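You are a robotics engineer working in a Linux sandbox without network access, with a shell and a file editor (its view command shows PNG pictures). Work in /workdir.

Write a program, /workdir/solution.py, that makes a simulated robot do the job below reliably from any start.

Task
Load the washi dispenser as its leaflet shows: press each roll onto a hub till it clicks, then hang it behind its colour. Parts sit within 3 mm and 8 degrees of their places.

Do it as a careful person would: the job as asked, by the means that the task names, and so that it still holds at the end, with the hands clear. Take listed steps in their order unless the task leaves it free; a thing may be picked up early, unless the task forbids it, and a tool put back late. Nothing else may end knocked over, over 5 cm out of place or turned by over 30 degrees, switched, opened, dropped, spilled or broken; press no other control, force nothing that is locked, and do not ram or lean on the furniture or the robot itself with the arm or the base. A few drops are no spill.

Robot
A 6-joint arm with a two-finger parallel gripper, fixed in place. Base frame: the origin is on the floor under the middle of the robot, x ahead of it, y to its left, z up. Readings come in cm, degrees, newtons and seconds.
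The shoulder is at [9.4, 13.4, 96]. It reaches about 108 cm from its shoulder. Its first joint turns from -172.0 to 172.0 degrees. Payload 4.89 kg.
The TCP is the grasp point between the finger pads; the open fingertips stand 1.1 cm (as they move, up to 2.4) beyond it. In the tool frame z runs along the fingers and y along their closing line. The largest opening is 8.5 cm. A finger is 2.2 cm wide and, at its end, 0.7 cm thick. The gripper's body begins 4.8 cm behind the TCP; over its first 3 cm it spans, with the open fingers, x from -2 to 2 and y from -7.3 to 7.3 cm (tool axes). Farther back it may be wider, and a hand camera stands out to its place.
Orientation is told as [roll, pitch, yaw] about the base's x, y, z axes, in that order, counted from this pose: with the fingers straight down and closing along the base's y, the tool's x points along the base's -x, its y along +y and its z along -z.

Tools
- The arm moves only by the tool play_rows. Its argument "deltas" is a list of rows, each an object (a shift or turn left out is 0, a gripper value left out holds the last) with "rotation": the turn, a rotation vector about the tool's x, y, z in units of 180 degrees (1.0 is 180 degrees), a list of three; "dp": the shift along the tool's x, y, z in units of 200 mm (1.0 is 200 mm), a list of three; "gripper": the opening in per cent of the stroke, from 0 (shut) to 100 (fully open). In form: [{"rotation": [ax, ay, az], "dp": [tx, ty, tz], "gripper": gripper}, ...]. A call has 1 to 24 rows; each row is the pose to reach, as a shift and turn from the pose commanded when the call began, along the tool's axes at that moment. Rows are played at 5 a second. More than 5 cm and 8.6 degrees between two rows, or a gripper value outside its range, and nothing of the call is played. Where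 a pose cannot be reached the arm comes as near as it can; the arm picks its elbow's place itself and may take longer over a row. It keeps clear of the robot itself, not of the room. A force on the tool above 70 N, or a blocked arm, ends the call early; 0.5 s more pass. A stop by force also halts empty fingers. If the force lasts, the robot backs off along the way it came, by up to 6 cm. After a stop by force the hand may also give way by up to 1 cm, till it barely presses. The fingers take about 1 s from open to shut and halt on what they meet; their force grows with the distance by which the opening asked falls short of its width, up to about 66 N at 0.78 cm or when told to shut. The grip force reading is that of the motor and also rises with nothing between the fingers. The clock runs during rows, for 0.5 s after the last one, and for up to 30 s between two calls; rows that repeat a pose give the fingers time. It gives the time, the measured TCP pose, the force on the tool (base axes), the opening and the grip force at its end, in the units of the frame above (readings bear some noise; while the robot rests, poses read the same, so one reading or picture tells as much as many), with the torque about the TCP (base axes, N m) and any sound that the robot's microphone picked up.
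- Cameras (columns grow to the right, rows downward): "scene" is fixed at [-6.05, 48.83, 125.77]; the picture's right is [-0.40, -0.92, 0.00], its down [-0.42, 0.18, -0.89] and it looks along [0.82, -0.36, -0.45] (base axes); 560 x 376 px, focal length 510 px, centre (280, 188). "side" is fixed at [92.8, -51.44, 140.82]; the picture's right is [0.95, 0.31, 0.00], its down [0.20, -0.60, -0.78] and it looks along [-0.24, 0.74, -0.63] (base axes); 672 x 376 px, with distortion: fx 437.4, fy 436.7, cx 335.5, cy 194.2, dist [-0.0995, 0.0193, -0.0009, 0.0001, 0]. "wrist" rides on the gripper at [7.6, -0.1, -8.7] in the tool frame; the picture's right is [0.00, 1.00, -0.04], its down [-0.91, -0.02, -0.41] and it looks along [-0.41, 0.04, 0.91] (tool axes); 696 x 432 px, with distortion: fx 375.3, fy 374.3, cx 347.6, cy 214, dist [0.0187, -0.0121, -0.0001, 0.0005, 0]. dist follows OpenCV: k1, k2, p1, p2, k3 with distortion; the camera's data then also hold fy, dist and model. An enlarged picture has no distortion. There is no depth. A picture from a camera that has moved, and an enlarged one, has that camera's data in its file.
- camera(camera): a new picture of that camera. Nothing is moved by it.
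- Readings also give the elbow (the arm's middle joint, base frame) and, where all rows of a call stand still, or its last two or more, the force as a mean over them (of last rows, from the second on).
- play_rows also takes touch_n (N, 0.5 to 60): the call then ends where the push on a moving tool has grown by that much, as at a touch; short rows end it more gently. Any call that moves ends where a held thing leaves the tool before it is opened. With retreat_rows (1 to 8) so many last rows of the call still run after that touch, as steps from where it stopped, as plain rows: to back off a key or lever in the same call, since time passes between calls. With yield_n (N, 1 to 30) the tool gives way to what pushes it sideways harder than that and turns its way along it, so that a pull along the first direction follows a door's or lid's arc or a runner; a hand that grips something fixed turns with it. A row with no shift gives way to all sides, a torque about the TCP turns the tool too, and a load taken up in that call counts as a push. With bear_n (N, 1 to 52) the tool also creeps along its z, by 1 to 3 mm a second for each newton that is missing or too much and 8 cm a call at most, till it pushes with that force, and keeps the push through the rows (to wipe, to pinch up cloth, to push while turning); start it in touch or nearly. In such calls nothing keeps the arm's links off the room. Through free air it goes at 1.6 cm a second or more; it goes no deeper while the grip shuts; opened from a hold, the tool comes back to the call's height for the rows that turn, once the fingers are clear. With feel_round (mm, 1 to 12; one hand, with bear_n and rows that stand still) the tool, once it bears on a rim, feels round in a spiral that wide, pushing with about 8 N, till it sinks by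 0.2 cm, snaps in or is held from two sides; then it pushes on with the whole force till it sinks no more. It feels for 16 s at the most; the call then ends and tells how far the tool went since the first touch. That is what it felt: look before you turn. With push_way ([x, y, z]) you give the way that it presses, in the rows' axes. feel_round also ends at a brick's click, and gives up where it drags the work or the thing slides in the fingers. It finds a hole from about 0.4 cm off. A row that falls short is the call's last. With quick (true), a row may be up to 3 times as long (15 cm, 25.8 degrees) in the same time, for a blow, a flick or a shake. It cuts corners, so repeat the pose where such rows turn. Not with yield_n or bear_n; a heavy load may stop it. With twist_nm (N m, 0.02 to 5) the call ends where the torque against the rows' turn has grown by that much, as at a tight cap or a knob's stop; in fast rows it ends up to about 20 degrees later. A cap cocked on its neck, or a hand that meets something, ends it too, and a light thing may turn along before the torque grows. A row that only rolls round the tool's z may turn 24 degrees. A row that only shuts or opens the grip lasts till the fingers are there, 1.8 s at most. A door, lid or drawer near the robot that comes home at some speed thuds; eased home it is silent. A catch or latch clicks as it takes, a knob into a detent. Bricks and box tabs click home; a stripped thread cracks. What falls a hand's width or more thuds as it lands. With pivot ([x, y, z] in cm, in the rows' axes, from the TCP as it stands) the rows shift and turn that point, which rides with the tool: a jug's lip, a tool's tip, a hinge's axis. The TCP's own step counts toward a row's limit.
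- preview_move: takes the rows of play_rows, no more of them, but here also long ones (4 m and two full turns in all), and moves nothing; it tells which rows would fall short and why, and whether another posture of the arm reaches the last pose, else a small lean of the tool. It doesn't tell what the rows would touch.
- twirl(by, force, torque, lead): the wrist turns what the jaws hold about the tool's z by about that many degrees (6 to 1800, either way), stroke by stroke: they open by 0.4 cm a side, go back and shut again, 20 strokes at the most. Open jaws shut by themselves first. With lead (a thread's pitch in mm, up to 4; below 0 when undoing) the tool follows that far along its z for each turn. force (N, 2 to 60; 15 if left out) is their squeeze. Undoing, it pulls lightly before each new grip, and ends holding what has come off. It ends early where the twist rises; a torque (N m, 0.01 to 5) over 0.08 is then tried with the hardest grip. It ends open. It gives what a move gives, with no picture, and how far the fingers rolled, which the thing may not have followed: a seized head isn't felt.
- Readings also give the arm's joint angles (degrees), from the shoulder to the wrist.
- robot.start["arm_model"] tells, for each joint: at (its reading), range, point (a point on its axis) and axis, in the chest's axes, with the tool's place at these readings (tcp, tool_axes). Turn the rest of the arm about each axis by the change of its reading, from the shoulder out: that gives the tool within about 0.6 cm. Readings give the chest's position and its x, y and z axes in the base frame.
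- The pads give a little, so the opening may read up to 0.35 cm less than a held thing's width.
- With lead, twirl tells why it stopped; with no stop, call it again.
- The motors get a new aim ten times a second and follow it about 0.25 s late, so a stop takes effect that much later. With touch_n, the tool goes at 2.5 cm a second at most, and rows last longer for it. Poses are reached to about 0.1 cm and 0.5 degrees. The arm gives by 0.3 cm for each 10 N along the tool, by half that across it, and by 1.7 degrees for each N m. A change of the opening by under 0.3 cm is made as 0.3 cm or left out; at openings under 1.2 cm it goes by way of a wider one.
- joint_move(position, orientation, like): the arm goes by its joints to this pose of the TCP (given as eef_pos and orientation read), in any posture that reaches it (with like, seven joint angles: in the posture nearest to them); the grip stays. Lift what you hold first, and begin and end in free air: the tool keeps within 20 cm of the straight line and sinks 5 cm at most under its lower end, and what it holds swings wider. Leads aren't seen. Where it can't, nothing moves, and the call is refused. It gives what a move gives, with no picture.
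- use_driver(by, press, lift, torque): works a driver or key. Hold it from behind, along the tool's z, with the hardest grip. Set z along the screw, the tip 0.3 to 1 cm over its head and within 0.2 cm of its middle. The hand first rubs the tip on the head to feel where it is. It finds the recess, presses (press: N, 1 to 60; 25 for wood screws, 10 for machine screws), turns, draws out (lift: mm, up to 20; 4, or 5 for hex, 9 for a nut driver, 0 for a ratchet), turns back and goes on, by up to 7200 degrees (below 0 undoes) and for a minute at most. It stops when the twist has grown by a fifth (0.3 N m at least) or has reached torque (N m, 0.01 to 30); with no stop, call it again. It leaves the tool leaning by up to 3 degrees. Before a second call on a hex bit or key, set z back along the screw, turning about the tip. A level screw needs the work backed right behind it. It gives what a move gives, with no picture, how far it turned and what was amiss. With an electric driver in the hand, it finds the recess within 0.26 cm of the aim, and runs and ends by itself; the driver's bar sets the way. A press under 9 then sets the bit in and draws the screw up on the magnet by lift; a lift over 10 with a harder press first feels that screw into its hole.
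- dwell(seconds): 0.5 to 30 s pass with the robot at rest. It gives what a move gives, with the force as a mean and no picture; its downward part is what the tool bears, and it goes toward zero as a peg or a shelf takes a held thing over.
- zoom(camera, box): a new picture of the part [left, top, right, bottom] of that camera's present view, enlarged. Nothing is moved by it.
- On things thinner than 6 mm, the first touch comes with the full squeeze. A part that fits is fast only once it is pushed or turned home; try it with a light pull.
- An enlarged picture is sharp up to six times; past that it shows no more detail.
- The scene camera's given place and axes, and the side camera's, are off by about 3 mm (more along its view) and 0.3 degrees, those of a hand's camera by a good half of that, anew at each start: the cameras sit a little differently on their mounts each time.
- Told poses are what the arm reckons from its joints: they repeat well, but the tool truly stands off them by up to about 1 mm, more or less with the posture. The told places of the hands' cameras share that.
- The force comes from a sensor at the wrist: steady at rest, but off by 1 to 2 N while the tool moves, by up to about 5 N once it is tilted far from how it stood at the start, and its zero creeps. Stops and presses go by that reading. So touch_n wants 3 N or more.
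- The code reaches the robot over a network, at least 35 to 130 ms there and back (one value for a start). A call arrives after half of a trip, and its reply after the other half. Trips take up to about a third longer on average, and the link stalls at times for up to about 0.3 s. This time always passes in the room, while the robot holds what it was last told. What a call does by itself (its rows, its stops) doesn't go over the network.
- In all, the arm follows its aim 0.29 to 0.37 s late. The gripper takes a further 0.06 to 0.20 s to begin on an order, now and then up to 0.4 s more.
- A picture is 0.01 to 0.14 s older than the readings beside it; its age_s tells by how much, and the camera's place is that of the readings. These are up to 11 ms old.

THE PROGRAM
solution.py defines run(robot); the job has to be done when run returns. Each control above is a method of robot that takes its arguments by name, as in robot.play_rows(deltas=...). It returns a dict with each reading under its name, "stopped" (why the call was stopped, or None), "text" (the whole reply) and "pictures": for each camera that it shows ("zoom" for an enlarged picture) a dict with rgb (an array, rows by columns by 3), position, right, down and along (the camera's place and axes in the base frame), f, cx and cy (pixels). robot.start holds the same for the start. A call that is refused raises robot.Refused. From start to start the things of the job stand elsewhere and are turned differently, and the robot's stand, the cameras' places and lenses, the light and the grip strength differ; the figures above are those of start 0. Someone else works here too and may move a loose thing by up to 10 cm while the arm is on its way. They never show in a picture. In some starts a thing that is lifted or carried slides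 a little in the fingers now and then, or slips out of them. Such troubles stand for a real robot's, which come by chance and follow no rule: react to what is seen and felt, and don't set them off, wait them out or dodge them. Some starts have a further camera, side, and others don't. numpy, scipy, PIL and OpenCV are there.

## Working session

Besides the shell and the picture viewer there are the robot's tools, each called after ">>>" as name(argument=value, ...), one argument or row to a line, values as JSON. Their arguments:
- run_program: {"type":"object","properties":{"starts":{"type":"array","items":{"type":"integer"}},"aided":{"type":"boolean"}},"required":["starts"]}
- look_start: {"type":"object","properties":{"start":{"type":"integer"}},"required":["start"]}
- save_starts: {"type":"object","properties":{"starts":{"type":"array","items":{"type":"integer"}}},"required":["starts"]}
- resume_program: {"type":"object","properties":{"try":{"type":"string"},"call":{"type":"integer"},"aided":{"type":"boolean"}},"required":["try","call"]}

Start 0 reads:
t: 0.0
eef_pos: [56.07, 1.18, 106.65]
orientation: [-0.1, -0.1, 0.0]
wrist_force: [0.0, 0.0, 0.0]
torque: [0.0, 0.0, 0.0]
width: 8.51
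grasp_force: 0.2
joint angles: [-14.2, -0.3, 0.0, 101.6, 101.4, 90.0, -14.1]
elbow: [5.9, 0.71, 138.51]
chest position: [0.01, -0.0, 95.99]
chest axes: [[1.0, 0.0, 0.0], [0.0, 1.0, 0.0], [0.0, 0.0, 1.0]]
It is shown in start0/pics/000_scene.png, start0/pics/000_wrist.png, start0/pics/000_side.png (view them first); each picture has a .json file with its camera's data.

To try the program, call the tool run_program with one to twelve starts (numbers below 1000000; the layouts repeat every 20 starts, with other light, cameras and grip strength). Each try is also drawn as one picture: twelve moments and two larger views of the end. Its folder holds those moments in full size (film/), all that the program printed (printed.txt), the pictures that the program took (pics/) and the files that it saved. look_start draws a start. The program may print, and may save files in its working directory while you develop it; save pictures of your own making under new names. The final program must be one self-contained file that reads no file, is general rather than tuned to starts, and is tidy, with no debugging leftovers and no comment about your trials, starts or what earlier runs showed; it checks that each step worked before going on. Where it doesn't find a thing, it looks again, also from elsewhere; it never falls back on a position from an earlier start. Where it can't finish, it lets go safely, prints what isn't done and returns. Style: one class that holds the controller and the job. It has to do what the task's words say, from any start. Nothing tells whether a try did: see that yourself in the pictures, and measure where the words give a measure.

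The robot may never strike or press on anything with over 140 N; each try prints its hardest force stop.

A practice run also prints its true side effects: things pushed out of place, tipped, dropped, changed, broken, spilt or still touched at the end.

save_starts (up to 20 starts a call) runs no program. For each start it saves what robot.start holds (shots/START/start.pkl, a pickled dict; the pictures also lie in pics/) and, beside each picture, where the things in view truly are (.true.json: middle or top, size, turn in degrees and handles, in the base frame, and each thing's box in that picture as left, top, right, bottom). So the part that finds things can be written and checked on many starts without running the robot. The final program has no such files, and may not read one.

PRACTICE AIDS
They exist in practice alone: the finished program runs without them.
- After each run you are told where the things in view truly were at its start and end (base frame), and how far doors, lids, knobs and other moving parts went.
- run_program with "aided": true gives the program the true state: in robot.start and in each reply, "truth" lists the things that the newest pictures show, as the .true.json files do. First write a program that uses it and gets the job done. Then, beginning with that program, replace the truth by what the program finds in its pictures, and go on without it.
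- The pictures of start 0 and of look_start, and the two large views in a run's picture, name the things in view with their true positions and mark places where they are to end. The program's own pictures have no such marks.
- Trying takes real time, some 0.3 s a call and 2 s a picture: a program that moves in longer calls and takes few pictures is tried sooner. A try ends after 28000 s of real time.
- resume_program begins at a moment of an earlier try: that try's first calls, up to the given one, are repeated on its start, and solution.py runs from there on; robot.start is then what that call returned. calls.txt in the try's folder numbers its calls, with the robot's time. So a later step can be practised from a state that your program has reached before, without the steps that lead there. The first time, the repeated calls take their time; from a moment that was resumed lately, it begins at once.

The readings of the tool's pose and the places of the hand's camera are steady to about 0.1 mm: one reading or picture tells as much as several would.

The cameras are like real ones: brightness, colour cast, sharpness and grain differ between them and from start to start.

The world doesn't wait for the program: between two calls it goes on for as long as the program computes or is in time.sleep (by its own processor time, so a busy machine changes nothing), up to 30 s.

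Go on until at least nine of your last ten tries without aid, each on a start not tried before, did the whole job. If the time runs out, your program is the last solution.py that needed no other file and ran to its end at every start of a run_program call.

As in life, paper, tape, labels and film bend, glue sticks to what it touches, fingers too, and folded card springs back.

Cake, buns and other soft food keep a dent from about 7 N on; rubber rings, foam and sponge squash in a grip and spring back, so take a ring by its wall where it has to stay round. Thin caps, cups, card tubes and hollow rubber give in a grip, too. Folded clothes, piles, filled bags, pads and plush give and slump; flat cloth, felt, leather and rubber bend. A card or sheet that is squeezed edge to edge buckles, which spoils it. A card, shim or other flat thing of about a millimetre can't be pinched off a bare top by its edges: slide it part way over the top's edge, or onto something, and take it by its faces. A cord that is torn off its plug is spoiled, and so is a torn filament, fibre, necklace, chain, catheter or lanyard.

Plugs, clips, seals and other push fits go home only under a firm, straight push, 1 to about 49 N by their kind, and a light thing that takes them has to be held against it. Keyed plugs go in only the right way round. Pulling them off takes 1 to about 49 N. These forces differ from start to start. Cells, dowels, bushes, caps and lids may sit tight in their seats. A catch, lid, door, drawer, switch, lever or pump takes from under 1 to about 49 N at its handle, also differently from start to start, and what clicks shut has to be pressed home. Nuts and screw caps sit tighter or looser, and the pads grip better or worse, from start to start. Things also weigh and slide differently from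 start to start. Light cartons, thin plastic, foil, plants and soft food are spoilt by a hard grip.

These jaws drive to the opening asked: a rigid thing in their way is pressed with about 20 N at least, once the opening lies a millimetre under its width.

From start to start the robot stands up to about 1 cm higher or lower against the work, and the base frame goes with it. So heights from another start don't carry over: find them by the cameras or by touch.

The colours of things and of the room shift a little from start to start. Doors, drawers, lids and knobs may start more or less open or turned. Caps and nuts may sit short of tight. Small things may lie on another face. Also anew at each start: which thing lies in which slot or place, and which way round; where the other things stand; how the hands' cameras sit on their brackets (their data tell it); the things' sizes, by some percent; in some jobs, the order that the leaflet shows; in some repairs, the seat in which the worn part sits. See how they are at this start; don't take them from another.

```bash
cd /workdir && ls -laR . | head -50 && for f in start0/pics/*.json; do echo $f; cat $f; echo; done
```

```text
.:
total 16
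drwxr-xr-x  4 agent agent 4096 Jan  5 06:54 .
drwxr-xr-x 22 root  root  4096 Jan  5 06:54 ..
drwxr-xr-x  2 agent agent 4096 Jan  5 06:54 pics
drwxr-xr-x  3 agent agent 4096 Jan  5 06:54 start0

./pics:
total 8
drwxr-xr-x 2 agent agent 4096 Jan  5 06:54 .
drwxr-xr-x 4 agent agent 4096 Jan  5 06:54 ..

./start0:
total 12
drwxr-xr-x 3 agent agent 4096 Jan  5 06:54 .
drwxr-xr-x 4 agent agent 4096 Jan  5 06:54 ..
drwxr-xr-x 2 agent agent 4096 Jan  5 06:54 pics

./start0/pics:
total 1092
drwxr-xr-x 2 agent agent   4096 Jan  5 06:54 .
drwxr-xr-x 3 agent agent   4096 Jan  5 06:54 ..
-rw-r--r-- 1 agent agent    197 Jan  1  1970 000_scene.json
-rw-r--r-- 1 agent agent 291330 Jan  1  1970 000_scene.png
-rw-r--r-- 1 agent agent    271 Jan  1  1970 000_side.json
-rw-r--r-- 1 agent agent 404564 Jan  1  1970 000_side.png
-rw-r--r-- 1 agent agent    274 Jan  1  1970 000_wrist.json
-rw-r--r-- 1 agent agent 393396 Jan  1  1970 000_wrist.png
start0/pics/000_scene.json
{"position": [-6.05, 48.83, 125.77], "right": [-0.4006, -0.9163, 0.0], "down": [-0.4158, 0.1818, -0.8911], "along": [0.8165, -0.3569, -0.4538], "f": 510.4, "cx": 280.0, "cy": 188.0, "age_s": 0.038}
start0/pics/000_side.json
{"position": [92.8, -51.44, 140.82], "right": [0.9493, 0.3145, 0.0], "down": [0.1981, -0.598, -0.7766], "along": [-0.2442, 0.7372, -0.63], "f": 437.4, "cx": 335.5, "cy": 194.2, "fy": 436.7, "dist": [-0.0995, 0.0193, -0.0009, 0.0001, 0], "model": "radial", "age_s": 0.045}
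start0/pics/000_wrist.json
{"position": [48.36, 1.09, 115.25], "right": [-0.0023, 0.9991, 0.0421], "down": [0.9125, -0.0152, 0.4088], "along": [0.4091, 0.0394, -0.9117], "f": 375.3, "cx": 347.6, "cy": 214.0, "fy": 374.3, "dist": [0.0187, -0.0121, -0.0001, 0.0005, 0], "model": "radial", "age_s": 0.03}
```

View /workdir/start0/pics/000_scene.png

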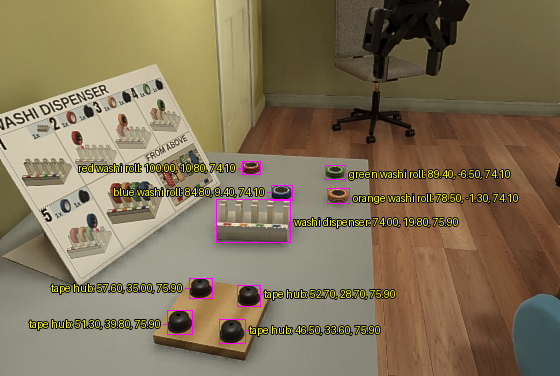

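View /workdir/start0/pics/000_wrist.png

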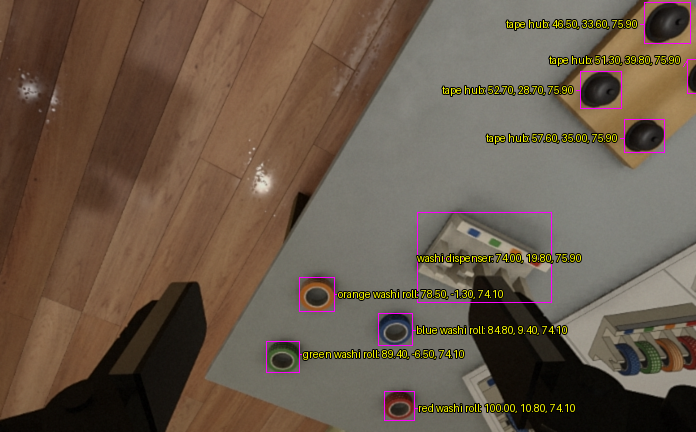

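View /workdir/start0/pics/000_side.png

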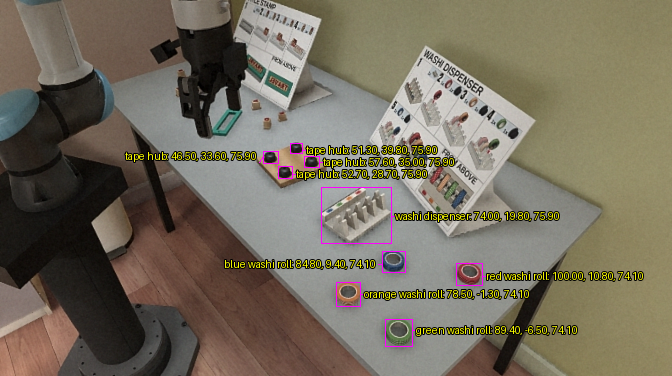

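>>> save_starts(
  starts=[0,1,2,3,4,5,6,7,8,9,10,11,12,13,14,15,16,17,18,19],
)

```text
shots/0: start.pkl, pics/000_scene.true.json, pics/000_wrist.true.json, pics/000_side.true.json
shots/1: start.pkl, pics/000_scene.true.json, pics/000_wrist.true.json, pics/000_side.true.json
shots/2: start.pkl, pics/000_scene.true.json, pics/000_wrist.true.json, pics/000_side.true.json
shots/3: start.pkl, pics/000_scene.true.json, pics/000_wrist.true.json, pics/000_side.true.json
shots/4: start.pkl, pics/000_scene.true.json, pics/000_wrist.true.json, pics/000_side.true.json
shots/5: start.pkl, pics/000_scene.true.json, pics/000_wrist.true.json, pics/000_side.true.json
shots/6: start.pkl, pics/000_scene.true.json, pics/000_wrist.true.json, pics/000_side.true.json
shots/7: start.pkl, pics/000_scene.true.json, pics/000_wrist.true.json, pics/000_side.true.json
shots/8: start.pkl, pics/000_scene.true.json, pics/000_wrist.true.json, pics/000_side.true.json
shots/9: start.pkl, pics/000_scene.true.json, pics/000_wrist.true.json, pics/000_side.true.json
shots/10: start.pkl, pics/000_scene.true.json, pics/000_wrist.true.json, pics/000_side.true.json
shots/11: start.pkl, pics/000_scene.true.json, pics/000_wrist.true.json, pics/000_side.true.json
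shots/12: start.pkl, pics/000_scene.true.json, pics/000_wrist.true.json, pics/000_side.true.json
shots/13: start.pkl, pics/000_scene.true.json, pics/000_wrist.true.json, pics/000_side.true.json
shots/14: start.pkl, pics/000_scene.true.json, pics/000_wrist.true.json, pics/000_side.true.json
shots/15: start.pkl, pics/000_scene.true.json, pics/000_wrist.true.json, pics/000_side.true.json
shots/16: start.pkl, pics/000_scene.true.json, pics/000_wrist.true.json, pics/000_side.true.json
shots/17: start.pkl, pics/000_scene.true.json, pics/000_wrist.true.json, pics/000_side.true.json
shots/18: start.pkl, pics/000_scene.true.json, pics/000_wrist.true.json, pics/000_side.true.json
shots/19: start.pkl, pics/000_scene.true.json, pics/000_wrist.true.json, pics/000_side.true.json
```

```bash
cd /workdir && ls -R shots/0 shots/1; cat shots/0/pics/*.true.json; nproc; free -g; python3 -c "
import pickle
d=pickle.load(open('shots/0/start.pkl','rb'))
for k,v in d.items():
    if k!='pictures': print(k,v)
for k,v in d['pictures'].items():
    print(k,{a:(b if a!='rgb' else b.shape) for a,b in v.items()})
"; pip list 2>/dev/null
```

```text
shots/0:
pics
start.pkl

shots/0/pics:
000_scene.json
000_scene.png
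000_scene.true.json
000_side.json
000_side.png
000_side.true.json
000_wrist.json
000_wrist.png
000_wrist.true.json

shots/1:
pics
start.pkl

shots/1/pics:
000_scene.json
000_scene.png
000_scene.true.json
000_side.json
000_side.png
000_side.true.json
000_wrist.json
000_wrist.png
000_wrist.true.json
{"time_s": 0.0, "things": [{"name": "washi dispenser", "centre": [74.0, 19.8, 75.9], "size": [13.4, 9.3, 5.2], "yaw": -117.0, "tilt": 0, "foot_top_z": [73.4, 78.5], "box": [216, 199, 290, 242]}, {"name": "tape hub", "centre": [46.5, 33.6, 75.9], "size": [3.6, 3.6, 2.8], "yaw": 167.0, "tilt": 0, "foot_top_z": [74.6, 77.3], "box": [219, 319, 245, 343]}, {"name": "tape hub", "centre": [51.3, 39.8, 75.9], "size": [3.6, 3.6, 2.8], "yaw": 77.0, "tilt": 0, "foot_top_z": [74.6, 77.3], "box": [167, 310, 192, 334]}, {"name": "tape hub", "centre": [52.7, 28.7, 75.9], "size": [3.6, 3.6, 2.8], "yaw": -31.0, "tilt": 0, "foot_top_z": [74.6, 77.3], "box": [237, 285, 260, 306]}, {"name": "tape hub", "centre": [57.6, 35.0, 75.9], "size": [3.6, 3.6, 2.8], "yaw": 86.0, "tilt": 0, "foot_top_z": [74.6, 77.3], "box": [189, 278, 212, 298]}, {"name": "red washi roll", "centre": [100.0, 10.8, 74.1], "size": [4.5, 4.5, 1.4], "yaw": 134.0, "tilt": 0, "foot_top_z": [73.4, 74.8], "box": [242, 161, 260, 174]}, {"name": "orange washi roll", "centre": [78.5, -1.3, 74.1], "size": [4.5, 4.5, 1.4], "yaw": -164.0, "tilt": 0, "foot_top_z": [73.4, 74.8], "box": [327, 188, 349, 203]}, {"name": "green washi roll", "centre": [89.4, -6.5, 74.1], "size": [4.5, 4.5, 1.4], "yaw": -57.0, "tilt": 0, "foot_top_z": [73.4, 74.8], "box": [325, 165, 345, 179]}, {"name": "blue washi roll", "centre": [84.8, 9.4, 74.1], "size": [4.5, 4.5, 1.4], "yaw": 138.0, "tilt": 0, "foot_top_z": [73.4, 74.8], "box": [271, 185, 292, 200]}]}{"time_s":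 0.0, "things": [{"name": "washi dispenser", "centre": [74.0, 19.8, 75.9], "size": [13.4, 9.3, 5.2], "yaw": -117.0, "tilt": 0, "foot_top_z": [73.4, 78.5], "box": [321, 187, 391, 243]}, {"name": "tape hub", "centre": [46.5, 33.6, 75.9], "size": [3.6, 3.6, 2.8], "yaw": 167.0, "tilt": 0, "foot_top_z": [74.6, 77.3], "box": [263, 151, 278, 163]}, {"name": "tape hub", "centre": [51.3, 39.8, 75.9], "size": [3.6, 3.6, 2.8], "yaw": 77.0, "tilt": 0, "foot_top_z": [74.6, 77.3], "box": [290, 143, 302, 153]}, {"name": "tape hub", "centre": [52.7, 28.7, 75.9], "size": [3.6, 3.6, 2.8], "yaw": -31.0, "tilt": 0, "foot_top_z": [74.6, 77.3], "box": [278, 166, 292, 178]}, {"name": "tape hub", "centre": [57.6, 35.0, 75.9], "size": [3.6, 3.6, 2.8], "yaw": 86.0, "tilt": 0, "foot_top_z": [74.6, 77.3], "box": [304, 156, 319, 167]}, {"name": "red washi roll", "centre": [100.0, 10.8, 74.1], "size": [4.5, 4.5, 1.4], "yaw": 134.0, "tilt": 0, "foot_top_z": [73.4, 74.8], "box": [456, 263, 482, 285]}, {"name": "orange washi roll", "centre": [78.5, -1.3, 74.1], "size": [4.5, 4.5, 1.4], "yaw": -164.0, "tilt": 0, "foot_top_z": [73.4, 74.8], "box": [336, 282, 360, 306]}, {"name": "green washi roll", "centre": [89.4, -6.5, 74.1], "size": [4.5, 4.5, 1.4], "yaw": -57.0, "tilt": 0, "foot_top_z": [73.4, 74.8], "box": [385, 319, 412, 346]}, {"name": "blue washi roll", "centre": [84.8, 9.4, 74.1], "size": [4.5, 4.5, 1.4], "yaw": 138.0, "tilt": 0, "foot_top_z": [73.4, 74.8], "box": [382, 251, 405, 272]}]}{"time_s": 0.0, "things": [{"name": "washi dispenser", "centre": [74.0, 19.8, 75.9], "size": [13.4, 9.3, 5.2], "yaw": -117.0, "tilt": 0, "foot_top_z": [73.4, 78.5], "box": [417, 212, 551, 302]}, {"name": "tape hub", "centre": [46.5, 33.6, 75.9], "size": [3.6, 3.6, 2.8], "yaw": 167.0, "tilt": 0, "foot_top_z": [74.6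, 77.3], "box": [644, 2, 690, 43]}, {"name": "tape hub", "centre": [51.3, 39.8, 75.9], "size": [3.6, 3.6, 2.8], "yaw": 77.0, "tilt": 0, "foot_top_z": [74.6, 77.3], "box": [687, 59, 703, 93]}, {"name": "tape hub", "centre": [52.7, 28.7, 75.9], "size": [3.6, 3.6, 2.8], "yaw": -31.0, "tilt": 0, "foot_top_z": [74.6, 77.3], "box": [580, 71, 621, 108]}, {"name": "tape hub", "centre": [57.6, 35.0, 75.9], "size": [3.6, 3.6, 2.8], "yaw": 86.0, "tilt": 0, "foot_top_z": [74.6, 77.3], "box": [624, 119, 664, 152]}, {"name": "red washi roll", "centre": [100.0, 10.8, 74.1], "size": [4.5, 4.5, 1.4], "yaw": 134.0, "tilt": 0, "foot_top_z": [73.4, 74.8], "box": [384, 391, 414, 420]}, {"name": "orange washi roll", "centre": [78.5, -1.3, 74.1], "size": [4.5, 4.5, 1.4], "yaw": -164.0, "tilt": 0, "foot_top_z": [73.4, 74.8], "box": [299, 277, 334, 311]}, {"name": "green washi roll", "centre": [89.4, -6.5, 74.1], "size": [4.5, 4.5, 1.4], "yaw": -57.0, "tilt": 0, "foot_top_z": [73.4, 74.8], "box": [266, 341, 299, 372]}, {"name": "blue washi roll", "centre": [84.8, 9.4, 74.1], "size": [4.5, 4.5, 1.4], "yaw": 138.0, "tilt": 0, "foot_top_z": [73.4, 74.8], "box": [378, 313, 412, 345]}]}2
               total        used        free      shared  buff/cache   available
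Mem:               3           0           3           0           0           3
Swap:              0           0           0
stopped None
text t: 0.0
eef_pos: [56.07, 1.18, 106.65]
orientation: [-0.1, -0.1, 0.0]
wrist_force: [0.0, 0.0, 0.0]
torque: [0.0, 0.0, 0.0]
width: 8.51
grasp_force: 0.2
joint angles: [-14.2, -0.3, 0.0, 101.6, 101.4, 90.0, -14.1]
elbow: [5.9, 0.71, 138.51]
chest position: [0.01, -0.0, 95.99]
chest axes: [[1.0, 0.0, 0.0], [0.0, 1.0, 0.0], [0.0, 0.0, 1.0]]
t 0.0
eef_pos [56.07, 1.18, 106.65]
orientation [-0.1, -0.1, 0.0]
wrist_force [0.0, 0.0, 0.0]
torque [0.0, 0.0, 0.0]
width 8.51
grasp_force 0.2
joint angles [-14.2, -0.3, 0.0, 101.6, 101.4, 90.0, -14.1]
elbow [5.9, 0.71, 138.51]
chest position [0.01, -0.0, 95.99]
chest axes [[1.0, 0.0, 0.0], [0.0, 1.0, 0.0], [0.0, 0.0, 1.0]]
arm_model {'at': [-14.15, -0.32, 0.0, 101.59, 101.4, 90.03, -14.13], 'range': [[-170.0, 170.0], [-95.0, 112.0], [0.0, 0.0], [2.0, 164.0], [-66.0, 273.0], [-170.0, 170.0], [-175.0, 175.0]], 'point': [[6.0, 0.0, 0.0], [9.37, 13.38, 0.0], [9.37, 13.38, 0.0], [5.94, 0.74, 42.5], [43.22, -8.66, 34.83], [46.33, 3.65, 34.83], [56.04, 1.2, 24.85]], 'axis': [[0.0, 0.0, 1.0], [0.2445, 0.9697, 0.0], [0.0, 0.0, 0.0], [0.2445, 0.9697, 0.0], [-0.2445, -0.9697, 0.0], [-0.9697, 0.2445, -0.0021], [0.0019, -0.0011, -1.0]], 'slides': [False, False, False, False, False, False, False], 'tcp': [56.07, 1.18, 10.65], 'tool_axes': [[-1.0, 0.0004, -0.0019], [0.0004, 1.0, -0.0011], [0.0019, -0.0011, -1.0]]}
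scene {'position': array([ -6.05,  48.83, 125.77]), 'right': array([-0.4006, -0.9163,  0.    ]), 'down': array([-0.4158,  0.1818, -0.8911]), 'along': array([ 0.8165, -0.3569, -0.4538]), 'f': 510.4, 'cx': 280.0, 'cy': 188.0, 'age_s': 0.038, 'rgb': (376, 560, 3)}
wrist {'position': array([ 48.36,   1.09, 115.25]), 'right': array([-0.0023,  0.9991,  0.0421]), 'down': array([ 0.9125, -0.0152,  0.4088]), 'along': array([ 0.4091,  0.0394, -0.9117]), 'f': 375.3, 'cx': 347.6, 'cy': 214.0, 'fy': 374.3, 'dist': array([ 0.0187, -0.0121, -0.0001,  0.0005,  0.    ]), 'model': 'radial', 'age_s': 0.03, 'rgb': (432, 696, 3)}
side {'position': array([ 92.8 , -51.44, 140.82]), 'right': array([0.9493, 0.3145, 0.    ]), 'down': array([ 0.1981, -0.598 , -0.7766]), 'along': array([-0.2442,  0.7372, -0.63  ]), 'f': 437.4, 'cx': 335.5, 'cy': 194.2, 'fy': 436.7, 'dist': array([-0.0995,  0.0193, -0.0009,  0.0001,  0.    ]), 'model': 'radial', 'age_s': 0.045, 'rgb': (376, 672, 3)}
```

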